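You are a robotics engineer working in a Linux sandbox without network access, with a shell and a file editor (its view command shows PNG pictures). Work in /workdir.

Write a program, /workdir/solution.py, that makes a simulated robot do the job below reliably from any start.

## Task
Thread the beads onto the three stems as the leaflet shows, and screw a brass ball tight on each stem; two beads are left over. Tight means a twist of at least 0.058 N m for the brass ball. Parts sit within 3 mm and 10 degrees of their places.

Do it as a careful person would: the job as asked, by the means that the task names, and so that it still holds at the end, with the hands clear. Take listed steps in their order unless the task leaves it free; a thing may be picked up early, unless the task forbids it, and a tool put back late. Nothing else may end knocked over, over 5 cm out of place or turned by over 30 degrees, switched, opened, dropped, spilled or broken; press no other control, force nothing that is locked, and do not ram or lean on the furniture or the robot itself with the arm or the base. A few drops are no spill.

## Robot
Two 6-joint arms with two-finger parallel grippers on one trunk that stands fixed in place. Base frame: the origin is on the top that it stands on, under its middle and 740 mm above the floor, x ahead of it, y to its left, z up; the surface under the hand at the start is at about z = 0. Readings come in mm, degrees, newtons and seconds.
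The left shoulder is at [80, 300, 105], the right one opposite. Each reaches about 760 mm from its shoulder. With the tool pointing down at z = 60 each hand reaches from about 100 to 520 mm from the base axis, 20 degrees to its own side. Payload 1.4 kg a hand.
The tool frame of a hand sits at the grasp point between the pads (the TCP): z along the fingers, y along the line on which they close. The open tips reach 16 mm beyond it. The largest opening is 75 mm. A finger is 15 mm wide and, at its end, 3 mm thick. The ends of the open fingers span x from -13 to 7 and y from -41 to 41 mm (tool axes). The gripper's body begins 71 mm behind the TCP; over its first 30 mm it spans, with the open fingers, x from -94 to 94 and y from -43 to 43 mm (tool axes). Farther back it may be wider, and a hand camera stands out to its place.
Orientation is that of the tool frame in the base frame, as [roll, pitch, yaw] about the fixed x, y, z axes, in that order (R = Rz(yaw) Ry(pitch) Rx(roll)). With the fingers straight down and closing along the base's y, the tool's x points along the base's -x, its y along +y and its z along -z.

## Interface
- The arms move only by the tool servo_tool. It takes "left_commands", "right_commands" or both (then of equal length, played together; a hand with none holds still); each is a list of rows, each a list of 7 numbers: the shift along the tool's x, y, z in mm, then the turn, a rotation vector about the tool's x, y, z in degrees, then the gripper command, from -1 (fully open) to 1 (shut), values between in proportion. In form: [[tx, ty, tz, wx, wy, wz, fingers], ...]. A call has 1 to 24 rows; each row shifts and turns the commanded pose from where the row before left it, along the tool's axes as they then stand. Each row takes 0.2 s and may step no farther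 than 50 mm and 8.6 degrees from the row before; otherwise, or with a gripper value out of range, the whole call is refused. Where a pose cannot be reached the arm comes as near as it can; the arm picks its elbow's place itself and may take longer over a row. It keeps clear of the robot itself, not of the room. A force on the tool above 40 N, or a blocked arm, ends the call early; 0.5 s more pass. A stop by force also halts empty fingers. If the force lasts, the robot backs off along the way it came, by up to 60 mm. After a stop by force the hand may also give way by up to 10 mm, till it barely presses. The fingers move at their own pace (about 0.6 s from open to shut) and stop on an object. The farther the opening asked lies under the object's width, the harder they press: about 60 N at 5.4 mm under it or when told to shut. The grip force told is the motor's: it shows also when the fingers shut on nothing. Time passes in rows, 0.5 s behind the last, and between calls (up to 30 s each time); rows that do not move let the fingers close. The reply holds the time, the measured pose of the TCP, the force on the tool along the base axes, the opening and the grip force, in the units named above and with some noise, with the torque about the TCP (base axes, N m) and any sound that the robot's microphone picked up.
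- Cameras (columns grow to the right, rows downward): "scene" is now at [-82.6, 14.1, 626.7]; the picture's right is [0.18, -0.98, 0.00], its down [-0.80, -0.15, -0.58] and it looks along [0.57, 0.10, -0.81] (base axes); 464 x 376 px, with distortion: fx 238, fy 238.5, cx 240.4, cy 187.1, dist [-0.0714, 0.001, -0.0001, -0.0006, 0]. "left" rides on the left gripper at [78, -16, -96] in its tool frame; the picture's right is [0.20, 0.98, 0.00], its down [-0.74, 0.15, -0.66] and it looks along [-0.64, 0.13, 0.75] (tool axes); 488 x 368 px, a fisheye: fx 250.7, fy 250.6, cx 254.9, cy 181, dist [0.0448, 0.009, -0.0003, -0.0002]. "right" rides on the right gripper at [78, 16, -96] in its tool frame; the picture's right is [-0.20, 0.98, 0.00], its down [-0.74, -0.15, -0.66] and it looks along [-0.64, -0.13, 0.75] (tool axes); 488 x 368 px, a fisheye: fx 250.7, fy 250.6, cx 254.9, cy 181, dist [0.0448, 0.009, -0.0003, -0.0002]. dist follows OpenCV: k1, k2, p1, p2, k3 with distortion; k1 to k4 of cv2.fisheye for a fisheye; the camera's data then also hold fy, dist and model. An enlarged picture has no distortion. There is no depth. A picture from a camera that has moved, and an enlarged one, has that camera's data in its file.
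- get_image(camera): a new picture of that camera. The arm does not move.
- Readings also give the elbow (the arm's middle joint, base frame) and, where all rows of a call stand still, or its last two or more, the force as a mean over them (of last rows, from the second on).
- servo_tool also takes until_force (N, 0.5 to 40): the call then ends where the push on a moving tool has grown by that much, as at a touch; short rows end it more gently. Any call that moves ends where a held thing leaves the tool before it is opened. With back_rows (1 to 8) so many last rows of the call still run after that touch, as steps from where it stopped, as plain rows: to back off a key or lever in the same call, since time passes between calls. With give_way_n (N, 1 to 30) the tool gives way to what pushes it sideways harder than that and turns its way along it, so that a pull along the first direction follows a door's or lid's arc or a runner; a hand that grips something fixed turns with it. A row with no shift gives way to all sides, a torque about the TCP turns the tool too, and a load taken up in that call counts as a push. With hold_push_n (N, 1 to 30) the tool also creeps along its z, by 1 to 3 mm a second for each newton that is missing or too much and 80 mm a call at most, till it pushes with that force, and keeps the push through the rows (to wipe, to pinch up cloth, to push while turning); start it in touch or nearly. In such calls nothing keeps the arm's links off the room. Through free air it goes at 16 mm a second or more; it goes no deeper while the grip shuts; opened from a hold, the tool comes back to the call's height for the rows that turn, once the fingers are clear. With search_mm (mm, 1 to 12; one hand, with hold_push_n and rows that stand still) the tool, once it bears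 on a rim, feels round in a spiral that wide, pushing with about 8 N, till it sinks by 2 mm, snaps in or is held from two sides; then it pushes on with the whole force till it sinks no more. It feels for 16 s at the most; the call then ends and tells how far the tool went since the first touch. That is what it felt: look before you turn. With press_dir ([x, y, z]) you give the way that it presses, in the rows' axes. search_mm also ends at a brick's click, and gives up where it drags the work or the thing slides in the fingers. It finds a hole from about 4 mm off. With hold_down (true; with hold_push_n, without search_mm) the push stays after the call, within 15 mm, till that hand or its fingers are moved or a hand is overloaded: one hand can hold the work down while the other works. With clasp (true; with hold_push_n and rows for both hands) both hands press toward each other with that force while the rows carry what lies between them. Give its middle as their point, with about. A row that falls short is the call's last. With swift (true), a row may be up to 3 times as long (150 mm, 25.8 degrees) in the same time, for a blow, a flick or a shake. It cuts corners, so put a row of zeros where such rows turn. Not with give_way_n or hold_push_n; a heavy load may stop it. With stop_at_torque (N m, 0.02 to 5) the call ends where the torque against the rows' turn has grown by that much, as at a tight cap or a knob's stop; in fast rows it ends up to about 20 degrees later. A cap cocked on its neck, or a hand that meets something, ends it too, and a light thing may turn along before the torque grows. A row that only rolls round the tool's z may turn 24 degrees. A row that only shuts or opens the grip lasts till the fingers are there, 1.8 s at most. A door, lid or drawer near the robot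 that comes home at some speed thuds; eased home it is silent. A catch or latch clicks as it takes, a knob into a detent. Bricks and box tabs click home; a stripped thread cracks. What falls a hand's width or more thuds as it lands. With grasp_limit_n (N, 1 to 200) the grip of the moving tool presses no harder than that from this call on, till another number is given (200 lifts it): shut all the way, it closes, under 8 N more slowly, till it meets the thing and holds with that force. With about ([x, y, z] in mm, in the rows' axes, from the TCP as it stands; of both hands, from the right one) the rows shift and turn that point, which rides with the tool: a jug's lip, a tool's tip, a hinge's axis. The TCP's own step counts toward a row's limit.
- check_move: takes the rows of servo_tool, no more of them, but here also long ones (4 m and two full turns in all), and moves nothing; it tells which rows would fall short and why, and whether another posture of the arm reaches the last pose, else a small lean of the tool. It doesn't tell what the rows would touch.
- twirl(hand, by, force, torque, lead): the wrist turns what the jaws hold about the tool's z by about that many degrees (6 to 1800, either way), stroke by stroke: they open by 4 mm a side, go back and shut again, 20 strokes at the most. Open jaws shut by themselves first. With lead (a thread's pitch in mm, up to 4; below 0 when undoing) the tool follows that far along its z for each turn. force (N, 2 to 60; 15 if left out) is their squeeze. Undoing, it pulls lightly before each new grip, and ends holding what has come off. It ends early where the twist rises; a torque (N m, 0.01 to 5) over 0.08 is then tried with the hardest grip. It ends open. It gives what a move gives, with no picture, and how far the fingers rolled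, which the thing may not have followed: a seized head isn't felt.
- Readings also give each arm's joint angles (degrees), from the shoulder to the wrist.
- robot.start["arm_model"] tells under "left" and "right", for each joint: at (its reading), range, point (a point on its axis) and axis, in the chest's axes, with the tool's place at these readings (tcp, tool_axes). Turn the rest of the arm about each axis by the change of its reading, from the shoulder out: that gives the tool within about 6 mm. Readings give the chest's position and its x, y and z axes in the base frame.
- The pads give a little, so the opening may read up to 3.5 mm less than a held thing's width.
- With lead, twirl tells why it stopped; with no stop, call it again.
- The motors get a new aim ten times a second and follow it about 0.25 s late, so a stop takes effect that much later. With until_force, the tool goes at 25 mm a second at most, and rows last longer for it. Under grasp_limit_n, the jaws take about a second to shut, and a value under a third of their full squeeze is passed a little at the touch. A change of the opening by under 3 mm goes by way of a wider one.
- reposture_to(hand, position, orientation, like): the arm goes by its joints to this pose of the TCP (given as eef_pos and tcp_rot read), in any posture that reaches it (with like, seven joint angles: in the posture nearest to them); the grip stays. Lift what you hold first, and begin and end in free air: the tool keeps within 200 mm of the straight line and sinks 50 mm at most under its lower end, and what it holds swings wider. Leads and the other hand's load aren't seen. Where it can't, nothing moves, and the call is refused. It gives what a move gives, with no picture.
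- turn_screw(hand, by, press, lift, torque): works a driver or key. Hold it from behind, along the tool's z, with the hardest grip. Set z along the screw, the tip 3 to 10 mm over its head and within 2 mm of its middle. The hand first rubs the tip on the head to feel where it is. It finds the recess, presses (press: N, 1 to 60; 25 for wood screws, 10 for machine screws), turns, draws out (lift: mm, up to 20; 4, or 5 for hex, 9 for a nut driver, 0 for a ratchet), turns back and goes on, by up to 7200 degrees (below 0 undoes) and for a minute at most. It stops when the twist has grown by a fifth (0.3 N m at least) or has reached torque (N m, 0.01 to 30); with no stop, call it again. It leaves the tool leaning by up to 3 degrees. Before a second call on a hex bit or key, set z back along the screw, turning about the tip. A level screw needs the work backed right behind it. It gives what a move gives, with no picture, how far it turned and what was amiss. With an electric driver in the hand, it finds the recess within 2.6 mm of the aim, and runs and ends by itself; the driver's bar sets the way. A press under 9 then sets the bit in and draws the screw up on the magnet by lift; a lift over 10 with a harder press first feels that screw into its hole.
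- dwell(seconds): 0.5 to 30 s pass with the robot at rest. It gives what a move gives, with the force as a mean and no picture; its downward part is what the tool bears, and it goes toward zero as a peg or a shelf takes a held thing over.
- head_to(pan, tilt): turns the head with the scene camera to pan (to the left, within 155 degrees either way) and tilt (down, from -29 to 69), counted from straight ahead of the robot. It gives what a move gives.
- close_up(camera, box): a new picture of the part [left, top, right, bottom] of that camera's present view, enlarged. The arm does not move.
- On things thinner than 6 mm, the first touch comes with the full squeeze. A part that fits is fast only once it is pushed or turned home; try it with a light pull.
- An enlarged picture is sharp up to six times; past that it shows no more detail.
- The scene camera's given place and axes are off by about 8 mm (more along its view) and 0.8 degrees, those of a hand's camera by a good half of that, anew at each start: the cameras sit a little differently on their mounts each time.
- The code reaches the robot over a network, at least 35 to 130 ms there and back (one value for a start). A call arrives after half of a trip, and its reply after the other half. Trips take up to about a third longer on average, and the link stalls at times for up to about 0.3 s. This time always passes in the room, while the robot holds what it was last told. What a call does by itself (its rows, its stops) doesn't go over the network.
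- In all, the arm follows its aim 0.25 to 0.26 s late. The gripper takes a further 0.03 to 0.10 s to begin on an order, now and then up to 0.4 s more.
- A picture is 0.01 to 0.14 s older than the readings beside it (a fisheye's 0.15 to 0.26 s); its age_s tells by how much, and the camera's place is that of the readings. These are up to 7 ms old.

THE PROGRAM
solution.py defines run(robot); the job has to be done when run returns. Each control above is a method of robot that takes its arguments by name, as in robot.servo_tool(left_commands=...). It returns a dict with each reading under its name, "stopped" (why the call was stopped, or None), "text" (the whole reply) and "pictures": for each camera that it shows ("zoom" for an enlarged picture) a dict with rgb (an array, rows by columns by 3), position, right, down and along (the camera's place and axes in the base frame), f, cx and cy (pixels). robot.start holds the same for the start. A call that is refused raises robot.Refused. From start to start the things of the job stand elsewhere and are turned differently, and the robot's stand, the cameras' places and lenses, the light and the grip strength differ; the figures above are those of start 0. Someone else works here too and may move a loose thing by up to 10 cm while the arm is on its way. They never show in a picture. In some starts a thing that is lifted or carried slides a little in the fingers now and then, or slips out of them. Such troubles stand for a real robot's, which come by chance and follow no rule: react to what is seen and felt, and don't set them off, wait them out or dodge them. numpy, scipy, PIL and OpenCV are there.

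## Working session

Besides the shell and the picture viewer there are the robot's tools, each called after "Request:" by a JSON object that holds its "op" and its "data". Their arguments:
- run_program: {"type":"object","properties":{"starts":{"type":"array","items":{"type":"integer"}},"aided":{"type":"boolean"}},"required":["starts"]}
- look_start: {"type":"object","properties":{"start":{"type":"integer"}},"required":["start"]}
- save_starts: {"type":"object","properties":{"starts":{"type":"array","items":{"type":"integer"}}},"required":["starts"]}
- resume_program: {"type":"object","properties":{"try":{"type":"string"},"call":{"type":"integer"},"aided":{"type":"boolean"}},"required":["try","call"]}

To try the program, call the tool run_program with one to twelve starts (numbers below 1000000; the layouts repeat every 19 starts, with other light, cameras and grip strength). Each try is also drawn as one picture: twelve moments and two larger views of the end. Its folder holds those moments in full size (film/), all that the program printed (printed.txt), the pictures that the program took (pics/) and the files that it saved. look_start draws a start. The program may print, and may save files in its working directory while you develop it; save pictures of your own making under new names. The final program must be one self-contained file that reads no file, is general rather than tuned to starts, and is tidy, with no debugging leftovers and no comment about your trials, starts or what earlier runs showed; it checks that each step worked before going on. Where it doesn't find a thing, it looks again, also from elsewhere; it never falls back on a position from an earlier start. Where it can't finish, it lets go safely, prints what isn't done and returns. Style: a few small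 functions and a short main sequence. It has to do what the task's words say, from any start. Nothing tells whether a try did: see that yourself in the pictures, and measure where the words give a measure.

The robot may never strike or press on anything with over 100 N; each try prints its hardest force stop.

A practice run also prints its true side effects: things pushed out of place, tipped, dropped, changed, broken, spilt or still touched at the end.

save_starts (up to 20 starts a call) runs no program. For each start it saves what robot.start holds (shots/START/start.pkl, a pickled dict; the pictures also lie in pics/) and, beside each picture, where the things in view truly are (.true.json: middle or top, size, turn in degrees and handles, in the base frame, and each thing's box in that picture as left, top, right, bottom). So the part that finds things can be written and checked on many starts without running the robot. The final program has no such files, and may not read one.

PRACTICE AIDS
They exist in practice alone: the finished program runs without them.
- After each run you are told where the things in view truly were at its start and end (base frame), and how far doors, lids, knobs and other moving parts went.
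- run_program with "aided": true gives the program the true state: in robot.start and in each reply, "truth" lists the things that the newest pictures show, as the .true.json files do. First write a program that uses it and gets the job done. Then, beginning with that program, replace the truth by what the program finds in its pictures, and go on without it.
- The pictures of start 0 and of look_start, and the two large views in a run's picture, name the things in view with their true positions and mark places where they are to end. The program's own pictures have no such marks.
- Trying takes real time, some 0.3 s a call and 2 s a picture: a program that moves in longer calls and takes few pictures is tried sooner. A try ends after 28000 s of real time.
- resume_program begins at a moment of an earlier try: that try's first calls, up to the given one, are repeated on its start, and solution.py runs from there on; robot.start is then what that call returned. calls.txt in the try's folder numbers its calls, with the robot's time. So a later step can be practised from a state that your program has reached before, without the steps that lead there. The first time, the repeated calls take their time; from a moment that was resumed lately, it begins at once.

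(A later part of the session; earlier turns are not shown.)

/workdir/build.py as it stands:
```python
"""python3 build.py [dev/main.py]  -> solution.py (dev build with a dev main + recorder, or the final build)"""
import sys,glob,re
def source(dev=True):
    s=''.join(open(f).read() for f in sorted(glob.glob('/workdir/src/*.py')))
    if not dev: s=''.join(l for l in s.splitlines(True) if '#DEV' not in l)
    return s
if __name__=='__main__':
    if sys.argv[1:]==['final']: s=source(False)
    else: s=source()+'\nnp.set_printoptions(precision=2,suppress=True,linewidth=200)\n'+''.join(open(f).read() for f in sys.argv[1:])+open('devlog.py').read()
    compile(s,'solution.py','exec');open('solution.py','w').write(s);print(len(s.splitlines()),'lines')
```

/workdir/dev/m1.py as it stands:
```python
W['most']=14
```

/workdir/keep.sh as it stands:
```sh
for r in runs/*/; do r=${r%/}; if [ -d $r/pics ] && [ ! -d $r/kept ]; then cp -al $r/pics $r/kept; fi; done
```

Request:
{"op": "run_program", "data": {"starts": [119,131,132,129,124,120], "aided": true}}

```text
start 119: the program ran to its end; ended at 312 s after 317 calls; force stops 0; side effects: none; picture: runs/030_start119/film.png
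truly, at the start (base frame, mm): orange disc bead middle [180.0, 201.0, 18.0], turned 87.0 degrees; teal round bead middle [183.0, -147.0, 21.0], turned -6.0 degrees; yellow barrel bead middle [329.0, -287.0, 25.0], turned 38.0 degrees; white round bead middle [311.0, -235.0, 21.0], turned -90.0 degrees; red double-cone bead middle [235.0, 134.0, 22.0], turned 92.0 degrees; blue barrel bead middle [258.0, -180.0, 25.0], turned -90.0 degrees; white cube bead middle [236.0, 266.0, 8.0], turned 153.0 degrees; red round bead middle [119.0, 230.0, 9.0], turned 118.0 degrees; teal barrel bead middle [111.0, -234.0, 13.0], turned -61.0 degrees; yellow double-cone bead middle [313.0, 224.0, 22.0], turned 118.0 degrees; teal disc bead middle [261.0, -308.0, 18.0], turned -78.0 degrees; blue cube bead middle [266.0, 173.0, 20.0], turned 27.0 degrees; yellow round bead middle [271.0, -216.0, 21.0], turned 92.0 degrees; white disc bead middle [311.0, -180.0, 18.0], turned -90.0 degrees; orange round bead middle [293.0, 296.0, 9.0], turned 162.0 degrees; brass ball middle [418.0, 6.0, 25.0], turned 18.0 degrees
truly, at the end (base frame, mm): orange disc bead middle [180.0, 201.0, 18.0], turned 87.0 degrees; teal round bead middle [183.0, -147.0, 21.0], turned -6.0 degrees; yellow barrel bead middle [329.0, -287.0, 25.0], turned 37.0 degrees; white round bead middle [311.0, -235.0, 21.0], turned -90.0 degrees; red double-cone bead middle [235.0, 134.0, 22.0], turned 92.0 degrees; blue barrel bead middle [258.0, -180.0, 25.0], turned -90.0 degrees; white cube bead middle [236.0, 266.0, 8.0], turned 153.0 degrees; red round bead middle [265.0, -45.0, 45.0], turned 152.0 degrees; teal barrel bead middle [266.0, -45.0, 66.0], turned 33.0 degrees; yellow double-cone bead middle [313.0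, 224.0, 22.0], turned 118.0 degrees; teal disc bead middle [261.0, -308.0, 18.0], turned -78.0 degrees; blue cube bead middle [266.0, 173.0, 20.0], turned 27.0 degrees; yellow round bead middle [271.0, -216.0, 21.0], turned 92.0 degrees; white disc bead middle [311.0, -180.0, 18.0], turned -90.0 degrees; orange round bead middle [293.0, 296.0, 9.0], turned 162.0 degrees; brass ball middle [418.0, 6.0, 25.0], turned 18.0 degrees
hard [('red', 'round'), ('teal', 'barrel')] 3 3
real s 431 22:10:08

start 131: the program ran to its end; ended at 286 s after 199 calls; force stops 0; side effects: none; picture: runs/030_start131/film.png
truly, at the start (base frame, mm): orange disc bead middle [205.0, 145.0, 18.0], turned -90.0 degrees; teal round bead middle [183.0, -126.0, 21.0], turned -148.0 degrees; yellow barrel bead middle [367.0, -325.0, 25.0], turned 59.0 degrees; white round bead middle [321.0, -255.0, 21.0], turned -72.0 degrees; red double-cone bead middle [265.0, 98.0, 22.0], turned -36.0 degrees; blue barrel bead middle [252.0, -163.0, 25.0], turned 125.0 degrees; white cube bead middle [258.0, 200.0, 20.0], turned -90.0 degrees; red round bead middle [203.0, 274.0, 9.0], turned -138.0 degrees; teal barrel bead middle [185.0, -237.0, 25.0], turned -109.0 degrees; yellow double-cone bead middle [353.0, 181.0, 22.0], turned 60.0 degrees; teal disc bead middle [229.0, -327.0, 18.0], turned -88.0 degrees; blue cube bead middle [258.0, 145.0, 20.0], turned -90.0 degrees; yellow round bead middle [268.0, -217.0, 21.0], turned -47.0 degrees; white disc bead middle [311.0, -180.0, 18.0], turned -90.0 degrees; orange round bead middle [394.0, 231.0, 21.0], turned -45.0 degrees; brass ball middle [417.0, 138.0, 25.0], turned 86.0 degrees
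truly, at the end (base frame, mm): orange disc bead middle [205.0, 145.0, 18.0], turned -90.0 degrees; teal round bead middle [183.0, -126.0, 21.0], turned -148.0 degrees; yellow barrel bead middle [367.0, -325.0, 25.0], turned 60.0 degrees; white round bead middle [321.0, -255.0, 21.0], turned -72.0 degrees; red double-cone bead middle [265.0, 98.0, 22.0], turned -36.0 degrees; blue barrel bead middle [252.0, -163.0, 25.0], turned 125.0 degrees; white cube bead middle [258.0, 200.0, 20.0], turned -90.0 degrees; red round bead middle [203.0, 274.0, 9.0], turned -138.0 degrees; teal barrel bead middle [265.0, -45.0, 49.0], turned -80.0 degrees; yellow double-cone bead middle [353.0, 181.0, 22.0], turned 60.0 degrees; teal disc bead middle [229.0, -327.0, 18.0], turned -88.0 degrees; blue cube bead middle [258.0, 145.0, 20.0], turned -90.0 degrees; yellow round bead middle [268.0, -217.0, 21.0], turned -47.0 degrees; white disc bead middle [311.0, -180.0, 18.0], turned -90.0 degrees; orange round bead middle [394.0, 231.0, 21.0], turned -45.0 degrees; brass ball middle [417.0, 138.0, 25.0], turned 86.0 degrees
hard [('teal', 'barrel')] 3 2
1 the arm fell short of its aim
real s 426 22:09:32

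start 132: the program ran to its end; ended at 302 s after 267 calls; force stops 0; side effects: none; picture: runs/030_start132/film.png
truly, at the start (base frame, mm): orange disc bead middle [179.0, 219.0, 18.0], turned -167.0 degrees; teal round bead middle [205.0, -130.0, 21.0], turned -90.0 degrees; yellow barrel bead middle [399.0, -268.0, 25.0], turned -117.0 degrees; white round bead middle [429.0, -199.0, 21.0], turned -111.0 degrees; red double-cone bead middle [258.0, 140.0, 22.0], turned -90.0 degrees; blue barrel bead middle [258.0, -130.0, 25.0], turned -90.0 degrees; white cube bead middle [285.0, 279.0, 20.0], turned 38.0 degrees; red round bead middle [140.0, 276.0, 9.0], turned 125.0 degrees; teal barrel bead middle [205.0, -185.0, 25.0], turned -90.0 degrees; yellow double-cone bead middle [311.0, 195.0, 22.0], turned -90.0 degrees; teal disc bead middle [258.0, -240.0, 18.0], turned -90.0 degrees; blue cube bead middle [234.0, 246.0, 20.0], turned 5.0 degrees; yellow round bead middle [258.0, -185.0, 21.0], turned -90.0 degrees; white disc bead middle [350.0, -109.0, 18.0], turned -93.0 degrees; orange round bead middle [345.0, 262.0, 21.0], turned -90.0 degrees; brass ball middle [422.0, -78.0, 25.0], turned -136.0 degrees
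truly, at the end (base frame, mm): orange disc bead middle [264.0, 61.0, 42.0], turned 163.0 degrees; teal round bead middle [205.0, -130.0, 21.0], turned -90.0 degrees; yellow barrel bead middle [399.0, -268.0, 25.0], turned -117.0 degrees; white round bead middle [429.0, -199.0, 21.0], turned -111.0 degrees; red double-cone bead middle [258.0, 140.0, 22.0], turned -90.0 degrees; blue barrel bead middle [258.0, -130.0, 25.0], turned -90.0 degrees; white cube bead middle [285.0, 279.0, 20.0], turned 38.0 degrees; red round bead middle [265.0, 6.0, 45.0], turned 136.0 degrees; teal barrel bead middle [205.0, -185.0, 25.0], turned -90.0 degrees; yellow double-cone bead middle [311.0, 195.0, 22.0], turned -90.0 degrees; teal disc bead middle [258.0, -240.0, 18.0], turned -90.0 degrees; blue cube bead middle [234.0, 246.0, 20.0], turned 5.0 degrees; yellow round bead middle [258.0, -185.0, 21.0], turned -90.0 degrees; white disc bead middle [350.0, -109.0, 18.0], turned -93.0 degrees; orange round bead middle [345.0, 262.0, 21.0], turned -90.0 degrees; brass ball middle [422.0, -78.0, 25.0], turned -136.0 degrees
hard [('orange', 'disc'), ('red', 'round')] 3 3
real s 420 22:09:26

start 129: the program ran to its end; ended at 317 s after 429 calls; force stops 0; side effects: none; picture: runs/030_start129/film.png
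truly, at the start (base frame, mm): orange disc bead middle [133.0, 218.0, 6.0], turned 96.0 degrees; teal round bead middle [175.0, -112.0, 21.0], turned 20.0 degrees; yellow barrel bead middle [368.0, -250.0, 25.0], turned 55.0 degrees; white round bead middle [334.0, -186.0, 21.0], turned 165.0 degrees; red double-cone bead middle [247.0, 149.0, 22.0], turned 138.0 degrees; blue barrel bead middle [301.0, -136.0, 25.0], turned 141.0 degrees; white cube bead middle [277.0, 307.0, 8.0], turned -112.0 degrees; red round bead middle [177.0, 276.0, 21.0], turned -8.0 degrees; teal barrel bead middle [132.0, -167.0, 13.0], turned -20.0 degrees; yellow double-cone bead middle [392.0, 231.0, 22.0], turned -37.0 degrees; teal disc bead middle [258.0, -240.0, 18.0], turned -90.0 degrees; blue cube bead middle [258.0, 195.0, 20.0], turned -90.0 degrees; yellow round bead middle [258.0, -185.0, 21.0], turned -90.0 degrees; white disc bead middle [381.0, -71.0, 18.0], turned 86.0 degrees; orange round bead middle [353.0, 321.0, 9.0], turned 142.0 degrees; brass ball middle [144.0, -38.0, 13.0], turned 77.0 degrees
truly, at the end (base frame, mm): orange disc bead middle [265.0, 62.0, 42.0], turned 82.0 degrees; teal round bead middle [175.0, -112.0, 21.0], turned 20.0 degrees; yellow barrel bead middle [368.0, -250.0, 25.0], turned 55.0 degrees; white round bead middle [334.0, -186.0, 21.0], turned 165.0 degrees; red double-cone bead middle [247.0, 149.0, 22.0], turned 138.0 degrees; blue barrel bead middle [301.0, -136.0, 25.0], turned 141.0 degrees; white cube bead middle [277.0, 307.0, 8.0], turned -112.0 degrees; red round bead middle [265.0, 6.0, 45.0], turned -57.0 degrees; teal barrel bead middle [266.0, 5.0, 66.0], turned -28.0 degrees; yellow double-cone bead middle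 [392.0, 231.0, 22.0], turned -37.0 degrees; teal disc bead middle [258.0, -240.0, 18.0], turned -90.0 degrees; blue cube bead middle [258.0, 195.0, 20.0], turned -90.0 degrees; yellow round bead middle [258.0, -185.0, 21.0], turned -90.0 degrees; white disc bead middle [381.0, -71.0, 18.0], turned 86.0 degrees; orange round bead middle [353.0, 321.0, 9.0], turned 142.0 degrees; brass ball middle [144.0, -38.0, 13.0], turned 77.0 degrees
hard [('orange', 'disc'), ('red', 'round'), ('teal', 'barrel')] 3 3
real s 465 22:10:15

start 124: the program ran to its end; ended at 314 s after 399 calls; force stops 0; side effects: none; picture: runs/030_start124/film.png
truly, at the start (base frame, mm): orange disc bead middle [179.0, 188.0, 18.0], turned -143.0 degrees; teal round bead middle [123.0, -130.0, 9.0], turned -179.0 degrees; yellow barrel bead middle [359.0, -258.0, 25.0], turned -58.0 degrees; white round bead middle [311.0, -235.0, 21.0], turned -90.0 degrees; red double-cone bead middle [258.0, 90.0, 22.0], turned -90.0 degrees; blue barrel bead middle [268.0, -201.0, 25.0], turned 174.0 degrees; white cube bead middle [241.0, 230.0, 20.0], turned 160.0 degrees; red round bead middle [140.0, 234.0, 9.0], turned -58.0 degrees; teal barrel bead middle [205.0, -235.0, 25.0], turned -90.0 degrees; yellow double-cone bead middle [364.0, 177.0, 22.0], turned -95.0 degrees; teal disc bead middle [258.0, -308.0, 18.0], turned -21.0 degrees; blue cube bead middle [258.0, 145.0, 20.0], turned -90.0 degrees; yellow round bead middle [258.0, -235.0, 21.0], turned -90.0 degrees; white disc bead middle [311.0, -180.0, 18.0], turned -90.0 degrees; orange round bead middle [318.0, 298.0, 9.0], turned 25.0 degrees; brass ball middle [384.0, 264.0, 13.0], turned 131.0 degrees
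truly, at the end (base frame, mm): orange disc bead middle [179.0, 188.0, 18.0], turned -143.0 degrees; teal round bead middle [123.0, -130.0, 9.0], turned -179.0 degrees; yellow barrel bead middle [359.0, -258.0, 25.0], turned -58.0 degrees; white round bead middle [311.0, -235.0, 21.0], turned -90.0 degrees; red double-cone bead middle [258.0, 90.0, 22.0], turned -90.0 degrees; blue barrel bead middle [268.0, -201.0, 25.0], turned 174.0 degrees; white cube bead middle [241.0, 230.0, 20.0], turned 160.0 degrees; red round bead middle [265.0, -45.0, 45.0], turned -158.0 degrees; teal barrel bead middle [205.0, -235.0, 25.0], turned -90.0 degrees; yellow double-cone bead middle [364.0, 177.0, 22.0], turned -95.0 degrees; teal disc bead middle [258.0, -308.0, 18.0], turned -21.0 degrees; blue cube bead middle [258.0, 145.0, 20.0], turned -90.0 degrees; yellow round bead middle [258.0, -235.0, 21.0], turned -90.0 degrees; white disc bead middle [311.0, -180.0, 18.0], turned -90.0 degrees; orange round bead middle [318.0, 298.0, 9.0], turned 25.0 degrees; brass ball middle [384.0, 264.0, 13.0], turned 131.0 degrees
hard [('red', 'round')] 3 3
0 the arm fell short of its aim
real s 444 22:09:52

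start 120: the program ran to its end; ended at 345 s after 153 calls; force stops 0; side effects: none; picture: runs/030_start120/film.png
truly, at the start (base frame, mm): orange disc bead middle [109.0, 144.0, 6.0], turned -52.0 degrees; teal round bead middle [254.0, -98.0, 21.0], turned -52.0 degrees; yellow barrel bead middle [392.0, -195.0, 25.0], turned -36.0 degrees; white round bead middle [352.0, -154.0, 21.0], turned -57.0 degrees; red double-cone bead middle [330.0, 193.0, 22.0], turned 28.0 degrees; blue barrel bead middle [308.0, -80.0, 25.0], turned -90.0 degrees; white cube bead middle [317.0, 327.0, 20.0], turned 63.0 degrees; red round bead middle [241.0, 292.0, 21.0], turned -162.0 degrees; teal barrel bead middle [190.0, -165.0, 13.0], turned -167.0 degrees; yellow double-cone bead middle [361.0, 245.0, 22.0], turned -90.0 degrees; teal disc bead middle [293.0, -253.0, 6.0], turned 80.0 degrees; blue cube bead middle [308.0, 245.0, 20.0], turned -90.0 degrees; yellow round bead middle [308.0, -135.0, 21.0], turned -90.0 degrees; white disc bead middle [361.0, -80.0, 18.0], turned -90.0 degrees; orange round bead middle [393.0, 332.0, 21.0], turned 141.0 degrees; brass ball middle [212.0, 81.0, 13.0], turned 93.0 degrees
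truly, at the end (base frame, mm): orange disc bead middle [109.0, 144.0, 6.0], turned -52.0 degrees; teal round bead middle [254.0, -98.0, 21.0], turned -52.0 degrees; yellow barrel bead middle [392.0, -195.0, 25.0], turned -36.0 degrees; white round bead middle [352.0, -154.0, 21.0], turned -57.0 degrees; red double-cone bead middle [330.0, 193.0, 22.0], turned 28.0 degrees; blue barrel bead middle [308.0, -80.0, 25.0], turned -90.0 degrees; white cube bead middle [317.0, 327.0, 20.0], turned 63.0 degrees; red round bead middle [241.0, 292.0, 21.0], turned -162.0 degrees; teal barrel bead middle [190.0, -165.0, 13.0], turned -167.0 degrees; yellow double-cone bead middle [361.0, 245.0, 22.0], turned -90.0 degrees; teal disc bead middle [293.0, -253.0, 6.0], turned 80.0 degrees; blue cube bead middle [308.0, 245.0, 20.0], turned -90.0 degrees; yellow round bead middle [308.0, -135.0, 21.0], turned -90.0 degrees; white disc bead middle [361.0, -80.0, 18.0], turned -90.0 degrees; orange round bead middle [393.0, 332.0, 21.0], turned 141.0 degrees; brass ball middle [212.0, 81.0, 13.0], turned 93.0 degrees
hard [] 2 2
real s 456 22:10:30
```

```bash
cd /workdir && sh keep.sh; for s in 131 124 120; do echo == $s; grep -v "fit \|nudge\|survey\|lowered" runs/030_start$s/log.txt | cut -c1-210 | awk '/check_move/{n++; next} {if(n) print "   (" n " check fails)"; n=0; print}' | tail -n +4 | head -45; done
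```

```text
== 131
STEP 0_0 put_on_stem (('teal', 'barrel'), 1) t 90.7 call 61 22:04:19
  plan [ 191.66 -242.5    24.45] 0 right 7.6 [-18.  25.] [-1.5  0.   9. ] 29.9 [0. 0. 0.] lack 0
   TRUE look ('teal', 'barrel') depth -0.5 across [0.6  0.06 0.61] tilt 0 0
  plan [ 191.65 -242.49   24.45] 0 right 2.6 [-10.  25.] [-1.5  0.   9. ] 29.9 [-0.12 -0.45 -0.38] lack 0
   shut barrel 15.0 13.5
   TRUE hand ('teal', 'barrel') depth 2.0 across [ 0.24 -0.55  0.77] tilt 0 0
  hover [20. 25.]
   TRUE hand ('teal', 'barrel') depth -0.2 across [-0.02 -0.35 -0.16] tilt 1 0
   tilt 0.3 gap 7.3
   TRUE hand ('teal', 'barrel') depth -0.3 across [0.02 0.41 0.13] tilt 5 5
   threaded [ -0.32  -0.35 -15.7 ] 5.3
   SOUND heard: thud
STEP 1_0 only_fetch (('brass', 'ball'), 1) t 135.0 call 90 22:05:22
   (42 check fails)
  plan [ 167.16 -292.72   15.9 ] 0 left 23.7 [-80.  35.] [ 4.5  0.  12.9] 31.8 [0. 0. 0.] lack 1.3
  plan [ 167.05 -292.58   15.9 ] 0 left 16.9 [-80.  35.] [ 4.5 -0.  12.9] 31.8 [ 1.41 -2.43  4.65] lack 1.3
   shut ball 16.6 11.1
Setback: the arm fell short of its aim
STEP 1_1 only_fetch (('brass', 'ball'), 1) t 204.8 call 148 22:07:26
  set down [310. 390.   0.] 8 [20. 26.]
  plan [310.  390.   15.9] 0 left 4.0 [20. 25.] [-1.5 -0.   9. ] 31.8 [0. 0. 0.] lack 0
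  plan [309.84 389.84  15.9 ] 0 left 4.0 [20. 25.] [-1.5  0.   9. ] 31.8 [-4.82 -1.02 -2.66] lack 0
   shut ball 16.8 13.1
FETCHED
  set down [310. 390.   0.] 0 [20. 24.]
STEP 2_0 stand_clear () t 278.5 call 188 22:09:06
== 124
STEP 0_0 put_on_stem (('red', 'round'), 1) t 100.4 call 65 22:04:30
   (89 check fails)
  plan [152.51 253.19   8.7 ] 0 left 11.9 [ 20. -15.] [-1.5  0.  10.3] 34.6 [0. 0. 0.] lack 0
   TRUE look ('red', 'round') depth -1.1 across [ 7.37 -2.95  0.78] tilt 0 2
   (21 check fails)
  plan [152.43 253.1    8.7 ] 0 left 6.4 [ 20. -10.] [ 1.5  0.  10.3] 34.6 [-8.06  2.86 -1.59] lack 0
   stopped: ["rm can: row 1 (row 1: the arm would meet the robot's body; short by 6.0 mm and 1.0 degrees)"]
Setback: the arm fell short of its aim
STEP 0_1 put_on_stem (('red', 'round'), 1) t 140.5 call 186 22:05:57
   (102 check fails)
  plan [152.26 252.95   8.7 ] 0 left 17.7 [-20. -15.] [-1.5  0.  12.9] 26.6 [0. 0. 0.] lack 0
   TRUE look ('red', 'round') depth -0.6 across [ 6.07 -3.01  1.48] tilt 0 2
   (29 check fails)
  plan [152.18 252.86   8.7 ] 0 left 10.8 [  0. -20.] [-1.5  0.  10.3] 26.6 [-6.55  2.95 -1.8 ] lack 0
   shut round 20.0 11.5
   TRUE hand ('red', 'round') depth -1.2 across [ 4.59 -2.19  1.22] tilt 2 1
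  set down [310. 390.   0.] 0 [-100.  -21.]
  plan [310.  390.    8.7] 0 left 8.0 [-40.  25.] [ 1.5  0.  10.3] 34.6 [0. 0. 0.] lack 0
   TRUE look ('red', 'round') depth 3.5 across [ 5.03 -4.15  6.86] tilt 0 3
  plan [309.83 389.84   8.7 ] 0 left 3.6 [-40.  25.] [ 1.5  0.  10.3] 34.6 [-3.06  2.82 -4.13] lack 0
   shut round 19.9 13.9
   TRUE hand ('red', 'round') depth 4.1 across [ 1.79 -2.19  5.22] tilt 0 2
  hover [-30.  26.]
   TRUE hand ('red', 'round') depth 0.2 across [-0.22 -0.47 -0.07] tilt 1 1
   tilt 0.6 gap 7.2
   TRUE hand ('red', 'round') depth -0.0 across [0.57 0.52 0.65] tilt 4 4
   threaded [ -0.8    0.06 -16.33] 4.2
   SOUND heard: thud
STEP 1_0 stand_clear () t 305.6 call 396 22:09:46
== 120
STEP 0_0 only_fetch (('brass', 'ball'), 1) t 91.6 call 58 22:04:32
  plan [394.02 343.78  20.89] 83 left 33.8 [80. -5.] [ 4.5  0.  12.9] 31.8 [0. 0. 0.] lack 0.8
   TRUE look ('orange', 'round') depth 0.6 across [0.87 3.88 1.15] tilt 0 1
  plan [382.53  60.62  27.9 ] 0 left 17.4 [ 60. -35.] [ 3.   0.  11.6] 31.8 [ 0.   0.  -0.3] lack 0
  plan [380.29  58.54  27.9 ] 0 left 12.1 [ 60. -40.] [-3.   0.  11.6] 31.8 [ 0.    0.   -2.33] lack 0
   shut ball 16.9 12.5
  set down [145.  60.   0.] 17 [ 40. -22.]
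  plan [145.   60.   15.9] 0 left 7.0 [-30.  25.] [-1.5  0.   9. ] 31.8 [0. 0. 0.] lack 0
  plan [147.44  61.12  15.9 ] 0 left 2.6 [-31.  25.] [-1.5  0.   9. ] 31.8 [6.57 2.93 1.35] lack 0
   shut ball 17.1 13.7
FETCHED
  set down [145.  60.   0.] 0 [-70.  24.]
STEP 1_0 stand_clear () t 333.1 call 141 22:10:03
```

```bash
cd /workdir && python3 build.py dev/state.py dev/m1.py
```

```text
1697 lines
```

Request:
{"op": "run_program", "data": {"starts": [195,207,208,200,205,196,193,203,204,201,202,191], "aided": true}}

```text
start 195: the program ran to its end; ended at 2158 s after 1156 calls; force stops 0; side effects: none; picture: runs/031_start195/film.png
truly, at the start (base frame, mm): orange disc bead middle [180.0, 201.0, 18.0], turned 87.0 degrees; teal round bead middle [183.0, -147.0, 21.0], turned -6.0 degrees; yellow barrel bead middle [329.0, -287.0, 25.0], turned 38.0 degrees; white round bead middle [311.0, -235.0, 21.0], turned -90.0 degrees; red double-cone bead middle [235.0, 134.0, 22.0], turned 92.0 degrees; blue barrel bead middle [258.0, -180.0, 25.0], turned -90.0 degrees; white cube bead middle [236.0, 266.0, 8.0], turned 153.0 degrees; red round bead middle [119.0, 230.0, 9.0], turned 118.0 degrees; teal barrel bead middle [111.0, -234.0, 13.0], turned -61.0 degrees; yellow double-cone bead middle [313.0, 224.0, 22.0], turned 118.0 degrees; teal disc bead middle [261.0, -308.0, 18.0], turned -78.0 degrees; blue cube bead middle [266.0, 173.0, 20.0], turned 27.0 degrees; yellow round bead middle [271.0, -216.0, 21.0], turned 92.0 degrees; white disc bead middle [311.0, -180.0, 18.0], turned -90.0 degrees; orange round bead middle [293.0, 296.0, 9.0], turned 162.0 degrees; brass ball middle [418.0, 6.0, 25.0], turned 18.0 degrees
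truly, at the end (base frame, mm): orange disc bead middle [264.0, 11.0, 41.0], turned 47.0 degrees; teal round bead middle [264.0, 10.0, 56.0], turned 12.0 degrees; yellow barrel bead middle [264.0, 10.0, 77.0], turned 35.0 degrees; white round bead middle [264.0, 10.0, 98.0], turned -89.0 degrees; red double-cone bead middle [264.0, 10.0, 116.0], turned 68.0 degrees; white cube bead middle [264.0, -45.0, 69.0], turned 88.0 degrees; red round bead middle [263.0, -46.0, 86.0], turned 171.0 degrees; teal barrel bead middle [263.0, -46.0, 107.0], turned 76.0 degrees; yellow double-cone bead middle [263.0, -46.0, 129.0], turned 46.0 degrees; teal disc bead middle [263.0, -102.0, 41.0], turned -20.0 degrees; blue cube bead middle [264.0, -102.0, 55.0], turned -4.0 degrees; white disc bead middle [264.0, -101.0, 86.0], turned -108.0 degrees; orange round bead middle [263.0, -102.0, 100.0], turned 40.0 degrees; brass ball middle [264.0, 10.0, 139.0], turned -17.0 degrees; brass ball middle [263.0, -102.0, 122.0], turned 54.0 degrees; brass ball middle [264.0, -46.0, 151.0], turned -5.0 degrees
20 a pose is out of reach
real s 3428 23:12:59

start 207: the program ran to its end; ended at 2023 s after 1015 calls; force stops 0; side effects: none; picture: runs/031_start207/film.png
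truly, at the start (base frame, mm): orange disc bead middle [205.0, 145.0, 18.0], turned -90.0 degrees; teal round bead middle [183.0, -126.0, 21.0], turned -148.0 degrees; yellow barrel bead middle [367.0, -325.0, 25.0], turned 59.0 degrees; white round bead middle [321.0, -255.0, 21.0], turned -72.0 degrees; red double-cone bead middle [265.0, 98.0, 22.0], turned -36.0 degrees; blue barrel bead middle [252.0, -163.0, 25.0], turned 125.0 degrees; white cube bead middle [258.0, 200.0, 20.0], turned -90.0 degrees; red round bead middle [203.0, 274.0, 9.0], turned -138.0 degrees; teal barrel bead middle [185.0, -237.0, 25.0], turned -109.0 degrees; yellow double-cone bead middle [353.0, 181.0, 22.0], turned 60.0 degrees; teal disc bead middle [229.0, -327.0, 18.0], turned -88.0 degrees; blue cube bead middle [258.0, 145.0, 20.0], turned -90.0 degrees; yellow round bead middle [268.0, -217.0, 21.0], turned -47.0 degrees; white disc bead middle [311.0, -180.0, 18.0], turned -90.0 degrees; orange round bead middle [394.0, 231.0, 21.0], turned -45.0 degrees; brass ball middle [417.0, 138.0, 25.0], turned 86.0 degrees
truly, at the end (base frame, mm): red double-cone bead middle [265.0, 10.0, 116.0], turned 32.0 degrees; white cube bead middle [265.0, -46.0, 69.0], turned 179.0 degrees; red round bead middle [264.0, -46.0, 86.0], turned 142.0 degrees; yellow double-cone bead middle [265.0, -46.0, 129.0], turned 26.0 degrees; orange round bead middle [264.0, -102.0, 100.0], turned -130.0 degrees; brass ball middle [264.0, -102.0, 122.0], turned 82.0 degrees; brass ball middle [265.0, 10.0, 139.0], turned 134.0 degrees; brass ball middle [265.0, -46.0, 151.0], turned -131.0 degrees; red barrel bead middle [205.0, -290.0, 25.0], turned -90.0 degrees
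19 the arm fell short of its aim
real s 3207 23:09:41

start 208: the program ran to its end; ended at 2266 s after 1137 calls; force stops 0; side effects: none; picture: runs/031_start208/film.png
truly, at the start (base frame, mm): orange disc bead middle [179.0, 219.0, 18.0], turned -167.0 degrees; teal round bead middle [205.0, -130.0, 21.0], turned -90.0 degrees; yellow barrel bead middle [399.0, -268.0, 25.0], turned -117.0 degrees; white round bead middle [429.0, -199.0, 21.0], turned -111.0 degrees; red double-cone bead middle [258.0, 140.0, 22.0], turned -90.0 degrees; blue barrel bead middle [258.0, -130.0, 25.0], turned -90.0 degrees; white cube bead middle [285.0, 279.0, 20.0], turned 38.0 degrees; red round bead middle [140.0, 276.0, 9.0], turned 125.0 degrees; teal barrel bead middle [205.0, -185.0, 25.0], turned -90.0 degrees; yellow double-cone bead middle [311.0, 195.0, 22.0], turned -90.0 degrees; teal disc bead middle [258.0, -240.0, 18.0], turned -90.0 degrees; blue cube bead middle [234.0, 246.0, 20.0], turned 5.0 degrees; yellow round bead middle [258.0, -185.0, 21.0], turned -90.0 degrees; white disc bead middle [350.0, -109.0, 18.0], turned -93.0 degrees; orange round bead middle [345.0, 262.0, 21.0], turned -90.0 degrees; brass ball middle [422.0, -78.0, 25.0], turned -136.0 degrees
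truly, at the end (base frame, mm): orange disc bead middle [264.0, 60.0, 41.0], turned 153.0 degrees; teal round bead middle [264.0, 59.0, 56.0], turned -73.0 degrees; white round bead middle [264.0, 59.0, 98.0], turned -92.0 degrees; red double-cone bead middle [264.0, 59.0, 116.0], turned -113.0 degrees; white cube bead middle [265.0, 4.0, 69.0], turned -23.0 degrees; red round bead middle [264.0, 4.0, 86.0], turned 135.0 degrees; teal barrel bead middle [264.0, 4.0, 107.0], turned -52.0 degrees; yellow double-cone bead middle [264.0, 4.0, 129.0], turned -139.0 degrees; teal disc bead middle [263.0, -53.0, 41.0], turned -30.0 degrees; blue cube bead middle [264.0, -52.0, 55.0], turned -92.0 degrees; white disc bead middle [263.0, -53.0, 86.0], turned -142.0 degrees; orange round bead middle [263.0, -52.0, 100.0], turned -130.0 degrees; brass ball middle [264.0, -52.0, 122.0], turned -162.0 degrees; brass ball middle [264.0, 4.0, 151.0], turned -174.0 degrees; brass ball middle [265.0, 60.0, 139.0], turned -46.0 degrees; red barrel bead middle [205.0, -240.0, 25.0], turned -90.0 degrees
11 the blue cube doesn't go onto its stem
real s 3620 23:16:11

start 200: the program ran to its end; ended at 1912 s after 969 calls; force stops 0; side effects: none; picture: runs/031_start200/film.png
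truly, at the start (base frame, mm): orange disc bead middle [179.0, 188.0, 18.0], turned -143.0 degrees; teal round bead middle [123.0, -130.0, 9.0], turned -179.0 degrees; yellow barrel bead middle [359.0, -258.0, 25.0], turned -58.0 degrees; white round bead middle [311.0, -235.0, 21.0], turned -90.0 degrees; red double-cone bead middle [258.0, 90.0, 22.0], turned -90.0 degrees; blue barrel bead middle [268.0, -201.0, 25.0], turned 174.0 degrees; white cube bead middle [241.0, 230.0, 20.0], turned 160.0 degrees; red round bead middle [140.0, 234.0, 9.0], turned -58.0 degrees; teal barrel bead middle [205.0, -235.0, 25.0], turned -90.0 degrees; yellow double-cone bead middle [364.0, 177.0, 22.0], turned -95.0 degrees; teal disc bead middle [258.0, -308.0, 18.0], turned -21.0 degrees; blue cube bead middle [258.0, 145.0, 20.0], turned -90.0 degrees; yellow round bead middle [258.0, -235.0, 21.0], turned -90.0 degrees; white disc bead middle [311.0, -180.0, 18.0], turned -90.0 degrees; orange round bead middle [318.0, 298.0, 9.0], turned 25.0 degrees; brass ball middle [384.0, 264.0, 13.0], turned 131.0 degrees
truly, at the end (base frame, mm): orange disc bead middle [264.0, 10.0, 41.0], turned -173.0 degrees; teal round bead middle [264.0, 10.0, 56.0], turned -177.0 degrees; yellow barrel bead middle [264.0, 9.0, 77.0], turned -49.0 degrees; white round bead middle [264.0, 9.0, 98.0], turned -92.0 degrees; red double-cone bead middle [264.0, 10.0, 116.0], turned -102.0 degrees; blue barrel bead middle [263.0, -47.0, 48.0], turned 141.0 degrees; white cube bead middle [263.0, -47.0, 69.0], turned 88.0 degrees; red round bead middle [263.0, -47.0, 86.0], turned -178.0 degrees; teal barrel bead middle [263.0, -46.0, 107.0], turned -63.0 degrees; yellow double-cone bead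 middle [263.0, -46.0, 129.0], turned -129.0 degrees; teal disc bead middle [262.0, -102.0, 41.0], turned 39.0 degrees; blue cube bead middle [262.0, -103.0, 55.0], turned -92.0 degrees; white disc bead middle [262.0, -103.0, 86.0], turned -106.0 degrees; orange round bead middle [262.0, -103.0, 100.0], turned -81.0 degrees; brass ball middle [264.0, 10.0, 139.0], turned 30.0 degrees; brass ball middle [263.0, -46.0, 151.0], turned 99.0 degrees
real s 2990 23:06:25

start 205: the program ran to its end; ended at 2609 s after 1500 calls; force stops 0; side effects: none; picture: runs/031_start205/film.png
truly, at the start (base frame, mm): orange disc bead middle [133.0, 218.0, 6.0], turned 96.0 degrees; teal round bead middle [175.0, -112.0, 21.0], turned 20.0 degrees; yellow barrel bead middle [368.0, -250.0, 25.0], turned 55.0 degrees; white round bead middle [334.0, -186.0, 21.0], turned 165.0 degrees; red double-cone bead middle [247.0, 149.0, 22.0], turned 138.0 degrees; blue barrel bead middle [301.0, -136.0, 25.0], turned 141.0 degrees; white cube bead middle [277.0, 307.0, 8.0], turned -112.0 degrees; red round bead middle [177.0, 276.0, 21.0], turned -8.0 degrees; teal barrel bead middle [132.0, -167.0, 13.0], turned -20.0 degrees; yellow double-cone bead middle [392.0, 231.0, 22.0], turned -37.0 degrees; teal disc bead middle [258.0, -240.0, 18.0], turned -90.0 degrees; blue cube bead middle [258.0, 195.0, 20.0], turned -90.0 degrees; yellow round bead middle [258.0, -185.0, 21.0], turned -90.0 degrees; white disc bead middle [381.0, -71.0, 18.0], turned 86.0 degrees; orange round bead middle [353.0, 321.0, 9.0], turned 142.0 degrees; brass ball middle [144.0, -38.0, 13.0], turned 77.0 degrees
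truly, at the end (base frame, mm): orange disc bead middle [265.0, 62.0, 41.0], turned 77.0 degrees; teal round bead middle [266.0, 61.0, 56.0], turned 59.0 degrees; yellow barrel bead middle [266.0, 62.0, 77.0], turned 94.0 degrees; white round bead middle [265.0, 62.0, 98.0], turned 166.0 degrees; red double-cone bead middle [265.0, 62.0, 116.0], turned 107.0 degrees; white cube bead middle [265.0, 6.0, 69.0], turned 149.0 degrees; red round bead middle [265.0, 5.0, 86.0], turned -55.0 degrees; teal barrel bead middle [265.0, 5.0, 107.0], turned -12.0 degrees; yellow double-cone bead middle [265.0, 6.0, 129.0], turned -79.0 degrees; teal disc bead middle [265.0, -50.0, 41.0], turned -29.0 degrees; blue cube bead middle [266.0, -50.0, 55.0], turned -94.0 degrees; white disc bead middle [265.0, -51.0, 86.0], turned 74.0 degrees; orange round bead middle [265.0, -50.0, 100.0], turned 90.0 degrees; brass ball middle [266.0, -50.0, 122.0], turned 116.0 degrees; brass ball middle [265.0, 62.0, 139.0], turned 62.0 degrees; brass ball middle [266.0, 6.0, 151.0], turned 157.0 degrees
0 the fingers didn't close on the disc
0 the arm fell short of its aim
7 the arm fell short of its aim
real s 3876 23:21:10

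start 196: the program ran to its end; ended at 1055 s after 717 calls; force stops 0; side effects: stems base tipped; stems ball is still touched; picture: runs/031_start196/film.png
truly, at the start (base frame, mm): orange disc bead middle [109.0, 144.0, 6.0], turned -52.0 degrees; teal round bead middle [254.0, -98.0, 21.0], turned -52.0 degrees; yellow barrel bead middle [392.0, -195.0, 25.0], turned -36.0 degrees; white round bead middle [352.0, -154.0, 21.0], turned -57.0 degrees; red double-cone bead middle [330.0, 193.0, 22.0], turned 28.0 degrees; blue barrel bead middle [308.0, -80.0, 25.0], turned -90.0 degrees; white cube bead middle [317.0, 327.0, 20.0], turned 63.0 degrees; red round bead middle [241.0, 292.0, 21.0], turned -162.0 degrees; teal barrel bead middle [190.0, -165.0, 13.0], turned -167.0 degrees; yellow double-cone bead middle [361.0, 245.0, 22.0], turned -90.0 degrees; teal disc bead middle [293.0, -253.0, 6.0], turned 80.0 degrees; blue cube bead middle [308.0, 245.0, 20.0], turned -90.0 degrees; yellow round bead middle [308.0, -135.0, 21.0], turned -90.0 degrees; white disc bead middle [361.0, -80.0, 18.0], turned -90.0 degrees; orange round bead middle [393.0, 332.0, 21.0], turned 141.0 degrees; brass ball middle [212.0, 81.0, 13.0], turned 93.0 degrees
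truly, at the end (base frame, mm): orange disc bead middle [233.0, 111.0, 44.0], turned -113.0 degrees; teal round bead middle [220.0, 111.0, 39.0], turned -98.0 degrees; yellow barrel bead middle [200.0, 110.0, 32.0], turned 130.0 degrees; white round bead middle [175.0, 110.0, 23.0], turned -119.0 degrees; red double-cone bead middle [158.0, 111.0, 16.0], turned 120.0 degrees; blue barrel bead middle [228.0, 55.0, 42.0], turned -82.0 degrees; white cube bead middle [209.0, 55.0, 35.0], turned 90.0 degrees; red round bead middle [188.0, 55.0, 27.0], turned 79.0 degrees; teal barrel bead middle [168.0, 54.0, 20.0], turned -82.0 degrees; yellow double-cone bead middle [138.0, 54.0, 11.0], turned -70.0 degrees; teal disc bead middle [234.0, -1.0, 44.0], turned 51.0 degrees; blue cube bead middle [221.0, -1.0, 39.0], turned -90.0 degrees; yellow round bead middle [205.0, -2.0, 33.0], turned -98.0 degrees; white disc bead middle [192.0, -1.0, 29.0], turned -83.0 degrees; orange round bead middle [178.0, -1.0, 24.0], turned 117.0 degrees; brass ball middle [212.0, 81.0, 13.0], turned 93.0 degrees
15 the base is not where it was
15 the base is not to be seen
15 the base is not to be seen
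15 the base is not to be seen
15 the base is not to be seen
15 the base is not to be seen
16 the base is not to be seen
16 the base is not to be seen
16 the base is not to be seen
16 the base is not to be seen
16 the base is not to be seen
16 the base is not to be seen
16 brass ball is not on the right stem
16 brass ball is not tight on the right stem
16 brass ball is not on the left stem
16 brass ball is not tight on the left stem
16 brass ball is not on the middle stem
16 brass ball is not tight on the middle stem
real s 1514 22:41:23

start 193: the program ran to its end; ended at 1993 s after 1021 calls; force stops 0; side effects: none; picture: runs/031_start193/film.png
truly, at the start (base frame, mm): orange disc bead middle [212.0, 166.0, 11.0], turned 13.0 degrees; teal round bead middle [234.0, 18.0, 21.0], turned -49.0 degrees; yellow barrel bead middle [412.0, -173.0, 25.0], turned 54.0 degrees; white round bead middle [356.0, -119.0, 21.0], turned 6.0 degrees; red double-cone bead middle [315.0, 199.0, 22.0], turned -139.0 degrees; blue barrel bead middle [308.0, -80.0, 25.0], turned -90.0 degrees; white cube bead middle [272.0, 331.0, 20.0], turned 116.0 degrees; red round bead middle [176.0, 309.0, 9.0], turned 123.0 degrees; teal barrel bead middle [209.0, -127.0, 13.0], turned 110.0 degrees; yellow double-cone bead middle [402.0, 278.0, 22.0], turned 0.0 degrees; teal disc bead middle [308.0, -190.0, 18.0], turned -90.0 degrees; blue cube bead middle [308.0, 245.0, 20.0], turned -90.0 degrees; yellow round bead middle [273.0, -119.0, 21.0], turned 115.0 degrees; white disc bead middle [392.0, -14.0, 18.0], turned -41.0 degrees; orange round bead middle [396.0, 357.0, 9.0], turned 53.0 degrees; brass ball middle [446.0, 156.0, 25.0], turned -120.0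 degrees
truly, at the end (base frame, mm): red double-cone bead middle [315.0, 112.0, 116.0], turned -49.0 degrees; white cube bead middle [316.0, 56.0, 69.0], turned 91.0 degrees; yellow double-cone bead middle [316.0, 57.0, 129.0], turned 1.0 degrees; blue cube bead middle [317.0, 0.0, 55.0], turned -89.0 degrees; white disc bead middle [317.0, 0.0, 86.0], turned -104.0 degrees; orange round bead middle [317.0, 1.0, 100.0], turned -34.0 degrees; brass ball middle [316.0, 56.0, 151.0], turned -180.0 degrees; brass ball middle [315.0, 112.0, 139.0], turned 110.0 degrees; brass ball middle [317.0, 0.0, 122.0], turned -26.0 degrees; teal double-cone bead middle [255.0, 190.0, 22.0], turned -90.0 degrees; red barrel bead middle [255.0, -190.0, 25.0], turned -90.0 degrees
real s 3388 23:12:39

start 203: the program ran to its end; ended at 1880 s after 957 calls; force stops 0; side effects: none; picture: runs/031_start203/film.png
truly, at the start (base frame, mm): orange disc bead middle [200.0, 213.0, 6.0], turned 22.0 degrees; teal round bead middle [255.0, -80.0, 21.0], turned -90.0 degrees; yellow barrel bead middle [428.0, -261.0, 13.0], turned -18.0 degrees; white round bead middle [449.0, -162.0, 21.0], turned 50.0 degrees; red double-cone bead middle [308.0, 190.0, 22.0], turned -90.0 degrees; blue barrel bead middle [308.0, -80.0, 25.0], turned -90.0 degrees; white cube bead middle [308.0, 300.0, 20.0], turned -90.0 degrees; red round bead middle [158.0, 267.0, 9.0], turned 168.0 degrees; teal barrel bead middle [225.0, -149.0, 25.0], turned 159.0 degrees; yellow double-cone bead middle [361.0, 245.0, 22.0], turned -90.0 degrees; teal disc bead middle [384.0, -318.0, 6.0], turned -20.0 degrees; blue cube bead middle [308.0, 245.0, 20.0], turned -90.0 degrees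; yellow round bead middle [308.0, -135.0, 21.0], turned -90.0 degrees; white disc bead middle [376.0, -71.0, 18.0], turned -62.0 degrees; orange round bead middle [361.0, 300.0, 21.0], turned -90.0 degrees; brass ball middle [257.0, 356.0, 13.0], turned -33.0 degrees
truly, at the end (base frame, mm): teal round bead middle [314.0, 111.0, 56.0], turned -64.0 degrees; white round bead middle [314.0, 111.0, 98.0], turned 60.0 degrees; red double-cone bead middle [314.0, 111.0, 116.0], turned -102.0 degrees; white cube bead middle [314.0, 56.0, 69.0], turned -91.0 degrees; red round bead middle [314.0, 56.0, 86.0], turned 94.0 degrees; teal barrel bead middle [315.0, 56.0, 107.0], turned -162.0 degrees; yellow double-cone bead middle [315.0, 56.0, 129.0], turned -131.0 degrees; blue cube bead middle [315.0, -1.0, 55.0], turned -93.0 degrees; white disc bead middle [314.0, -1.0, 86.0], turned -87.0 degrees; orange round bead middle [314.0, 0.0, 100.0], turned -131.0 degrees; brass ball middle [314.0, -1.0, 122.0], turned -162.0 degrees; brass ball middle [314.0, 111.0, 139.0], turned -126.0 degrees; brass ball middle [314.0, 55.0, 151.0], turned -119.0 degrees; red barrel bead middle [255.0, -190.0, 25.0], turned -90.0 degrees; teal double-cone bead middle [255.0, 190.0, 22.0], turned -90.0 degrees
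real s 3035 23:06:28

start 204: the program ran to its end; ended at 2169 s after 1089 calls; force stops 0; side effects: none; picture: runs/031_start204/film.png
truly, at the start (base frame, mm): orange disc bead middle [255.0, 45.0, 18.0], turned -90.0 degrees; teal round bead middle [189.0, -291.0, 10.0], turned 136.0 degrees; yellow barrel bead middle [410.0, -443.0, 13.0], turned -121.0 degrees; white round bead middle [416.0, -344.0, 21.0], turned -3.0 degrees; red double-cone bead middle [308.0, -10.0, 22.0], turned -90.0 degrees; blue barrel bead middle [308.0, -280.0, 25.0], turned -90.0 degrees; white cube bead middle [308.0, 100.0, 20.0], turned -90.0 degrees; red round bead middle [255.0, 100.0, 21.0], turned -90.0 degrees; teal barrel bead middle [194.0, -342.0, 8.0], turned 87.0 degrees; yellow double-cone bead middle [468.0, 48.0, 22.0], turned 130.0 degrees; teal disc bead middle [272.0, -430.0, 18.0], turned -106.0 degrees; blue cube bead middle [308.0, 45.0, 20.0], turned -90.0 degrees; yellow round bead middle [308.0, -335.0, 21.0], turned -90.0 degrees; white disc bead middle [416.0, -256.0, 18.0], turned -166.0 degrees; orange round bead middle [346.0, 218.0, 9.0], turned 25.0 degrees; brass ball middle [393.0, 95.0, 25.0], turned 18.0 degrees
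truly, at the end (base frame, mm): orange disc bead middle [333.0, -140.0, 41.0], turned -127.0 degrees; teal round bead middle [333.0, -140.0, 56.0], turned 160.0 degrees; yellow barrel bead middle [333.0, -140.0, 77.0], turned -54.0 degrees; white round bead middle [333.0, -140.0, 98.0], turned -38.0 degrees; red double-cone bead middle [333.0, -140.0, 116.0], turned -102.0 degrees; blue barrel bead middle [330.0, -196.0, 48.0], turned -84.0 degrees; white cube bead middle [330.0, -196.0, 69.0], turned -127.0 degrees; red round bead middle [331.0, -196.0, 86.0], turned -78.0 degrees; teal barrel bead middle [331.0, -195.0, 107.0], turned -143.0 degrees; yellow double-cone bead middle [331.0, -195.0, 129.0], turned 119.0 degrees; teal disc bead middle [328.0, -251.0, 41.0], turned -19.0 degrees; blue cube bead middle [328.0, -252.0, 55.0], turned -177.0 degrees; yellow round bead middle [328.0, -251.0, 72.0], turned -152.0 degrees; white disc bead middle [329.0, -251.0, 86.0], turned 179.0 degrees; orange round bead middle [328.0, -251.0, 100.0], turned -116.0 degrees; brass ball middle [333.0, -139.0, 139.0], turned -29.0 degrees
8 the arm fell short of its aim
real s 3383 23:12:55

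start 201: the program ran to its end; ended at 1995 s after 1061 calls; force stops 0; side effects: none; picture: runs/031_start201/film.png
truly, at the start (base frame, mm): orange disc bead middle [212.0, 96.0, 11.0], turned -68.0 degrees; teal round bead middle [230.0, -221.0, 21.0], turned -180.0 degrees; yellow barrel bead middle [405.0, -400.0, 8.0], turned -176.0 degrees; white round bead middle [439.0, -316.0, 21.0], turned -38.0 degrees; red double-cone bead middle [308.0, 40.0, 22.0], turned -90.0 degrees; blue barrel bead middle [308.0, -230.0, 25.0], turned -90.0 degrees; white cube bead middle [308.0, 150.0, 20.0], turned -90.0 degrees; red round bead middle [275.0, 192.0, 21.0], turned -49.0 degrees; teal barrel bead middle [255.0, -285.0, 25.0], turned -90.0 degrees; yellow double-cone bead middle [432.0, 87.0, 22.0], turned -92.0 degrees; teal disc bead middle [282.0, -398.0, 6.0], turned -75.0 degrees; blue cube bead middle [334.0, 103.0, 20.0], turned -94.0 degrees; yellow round bead middle [340.0, -291.0, 21.0], turned 156.0 degrees; white disc bead middle [420.0, -257.0, 18.0], turned 2.0 degrees; orange round bead middle [404.0, 141.0, 21.0], turned 60.0 degrees; brass ball middle [208.0, -97.0, 13.0], turned -152.0 degrees
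truly, at the end (base frame, mm): orange disc bead middle [314.0, -39.0, 41.0], turned 92.0 degrees; teal round bead middle [315.0, -40.0, 56.0], turned -143.0 degrees; yellow barrel bead middle [315.0, -39.0, 77.0], turned 108.0 degrees; white round bead middle [315.0, -40.0, 98.0], turned 0.0 degrees; red double-cone bead middle [314.0, -39.0, 116.0], turned -81.0 degrees; white cube bead middle [314.0, -96.0, 69.0], turned 179.0 degrees; red round bead middle [314.0, -95.0, 86.0], turned -111.0 degrees; teal barrel bead middle [315.0, -95.0, 107.0], turned -39.0 degrees; yellow double-cone bead middle [314.0, -95.0, 129.0], turned -113.0 degrees; teal disc bead middle [314.0, -152.0, 41.0], turned 16.0 degrees; blue cube bead middle [314.0, -151.0, 55.0], turned -93.0 degrees; white disc bead middle [314.0, -151.0, 86.0], turned 18.0 degrees; orange round bead middle [315.0, -151.0, 100.0], turned 60.0 degrees; brass ball middle [315.0, -95.0, 151.0], turned 170.0 degrees; brass ball middle [314.0, -151.0, 122.0], turned 161.0 degrees; brass ball middle [315.0, -39.0, 139.0], turned 90.0 degrees
real s 3184 23:09:36

start 202: the program ran to its end; ended at 2010 s after 945 calls; force stops 0; side effects: none; picture: runs/031_start202/film.png
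truly, at the start (base frame, mm): orange disc bead middle [266.0, 162.0, 18.0], turned -121.0 degrees; teal round bead middle [200.0, -137.0, 10.0], turned 64.0 degrees; yellow barrel bead middle [430.0, -265.0, 25.0], turned -25.0 degrees; white round bead middle [412.0, -231.0, 21.0], turned 177.0 degrees; red double-cone bead middle [291.0, 75.0, 22.0], turned -173.0 degrees; blue barrel bead middle [345.0, -181.0, 25.0], turned 94.0 degrees; white cube bead middle [308.0, 200.0, 20.0], turned -90.0 degrees; red round bead middle [206.0, 233.0, 9.0], turned 48.0 degrees; teal barrel bead middle [255.0, -235.0, 25.0], turned -90.0 degrees; yellow double-cone bead middle [361.0, 145.0, 22.0], turned -90.0 degrees; teal disc bead middle [308.0, -290.0, 18.0], turned -90.0 degrees; blue cube bead middle [308.0, 145.0, 20.0], turned -90.0 degrees; yellow round bead middle [305.0, -218.0, 21.0], turned -91.0 degrees; white disc bead middle [414.0, -108.0, 18.0], turned 175.0 degrees; orange round bead middle [410.0, 287.0, 9.0], turned -34.0 degrees; brass ball middle [390.0, -21.0, 25.0], turned 25.0 degrees
truly, at the end (base frame, mm): orange disc bead middle [314.0, 11.0, 41.0], turned -154.0 degrees; teal round bead middle [314.0, 10.0, 56.0], turned 62.0 degrees; yellow barrel bead middle [314.0, 11.0, 77.0], turned 31.0 degrees; white round bead middle [314.0, 10.0, 98.0], turned 176.0 degrees; red double-cone bead middle [314.0, 10.0, 116.0], turned -165.0 degrees; white cube bead middle [314.0, -46.0, 69.0], turned -85.0 degrees; red round bead middle [313.0, -45.0, 86.0], turned 22.0 degrees; teal barrel bead middle [314.0, -46.0, 107.0], turned -43.0 degrees; yellow double-cone bead middle [314.0, -46.0, 129.0], turned -122.0 degrees; teal disc bead middle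 [312.0, -102.0, 41.0], turned -32.0 degrees; blue cube bead middle [312.0, -102.0, 55.0], turned -91.0 degrees; white disc bead middle [313.0, -101.0, 86.0], turned 122.0 degrees; orange round bead middle [313.0, -101.0, 100.0], turned -130.0 degrees; brass ball middle [313.0, -102.0, 122.0], turned -86.0 degrees; brass ball middle [314.0, 10.0, 139.0], turned 167.0 degrees; brass ball middle [313.0, -46.0, 151.0], turned 69.0 degrees
real s 3195 23:09:27

start 191: the program ran to its end; ended at 2079 s after 1008 calls; force stops 0; side effects: none; picture: runs/031_start191/film.png
truly, at the start (base frame, mm): orange disc bead middle [255.0, 245.0, 18.0], turned -90.0 degrees; teal round bead middle [206.0, 8.0, 9.0], turned 123.0 degrees; yellow barrel bead middle [368.0, -184.0, 25.0], turned -73.0 degrees; white round bead middle [361.0, -135.0, 21.0], turned -90.0 degrees; red double-cone bead middle [308.0, 190.0, 22.0], turned -90.0 degrees; blue barrel bead middle [308.0, -80.0, 25.0], turned -90.0 degrees; white cube bead middle [314.0, 367.0, 8.0], turned -169.0 degrees; red round bead middle [243.0, 384.0, 9.0], turned 101.0 degrees; teal barrel bead middle [233.0, -130.0, 25.0], turned -11.0 degrees; yellow double-cone bead middle [389.0, 217.0, 22.0], turned 89.0 degrees; teal disc bead middle [308.0, -190.0, 18.0], turned -90.0 degrees; blue cube bead middle [286.0, 283.0, 20.0], turned -142.0 degrees; yellow round bead middle [308.0, -135.0, 21.0], turned -90.0 degrees; white disc bead middle [361.0, -80.0, 18.0], turned -90.0 degrees; orange round bead middle [388.0, 378.0, 9.0], turned 18.0 degrees; brass ball middle [254.0, 8.0, 25.0], turned -6.0 degrees
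truly, at the end (base frame, mm): orange disc bead middle [314.0, 111.0, 41.0], turned -143.0 degrees; red double-cone bead middle [314.0, 111.0, 116.0], turned -100.0 degrees; white cube bead middle [315.0, 55.0, 69.0], turned 90.0 degrees; red round bead middle [315.0, 55.0, 86.0], turned 89.0 degrees; yellow double-cone bead middle [315.0, 56.0, 129.0], turned 48.0 degrees; blue cube bead middle [316.0, -1.0, 55.0], turned 179.0 degrees; orange round bead middle [316.0, -1.0, 100.0], turned -23.0 degrees; brass ball middle [315.0, 55.0, 151.0], turned -16.0 degrees; brass ball middle [315.0, -1.0, 122.0], turned -164.0 degrees; brass ball middle [315.0, 111.0, 139.0], turned 147.0 degrees; red barrel bead middle [255.0, -190.0, 25.0], turned -90.0 degrees; teal double-cone bead middle [255.0, 190.0, 22.0], turned -90.0 degrees
6 the white cube doesn't come into clear view
real s 3448 23:13:20
```

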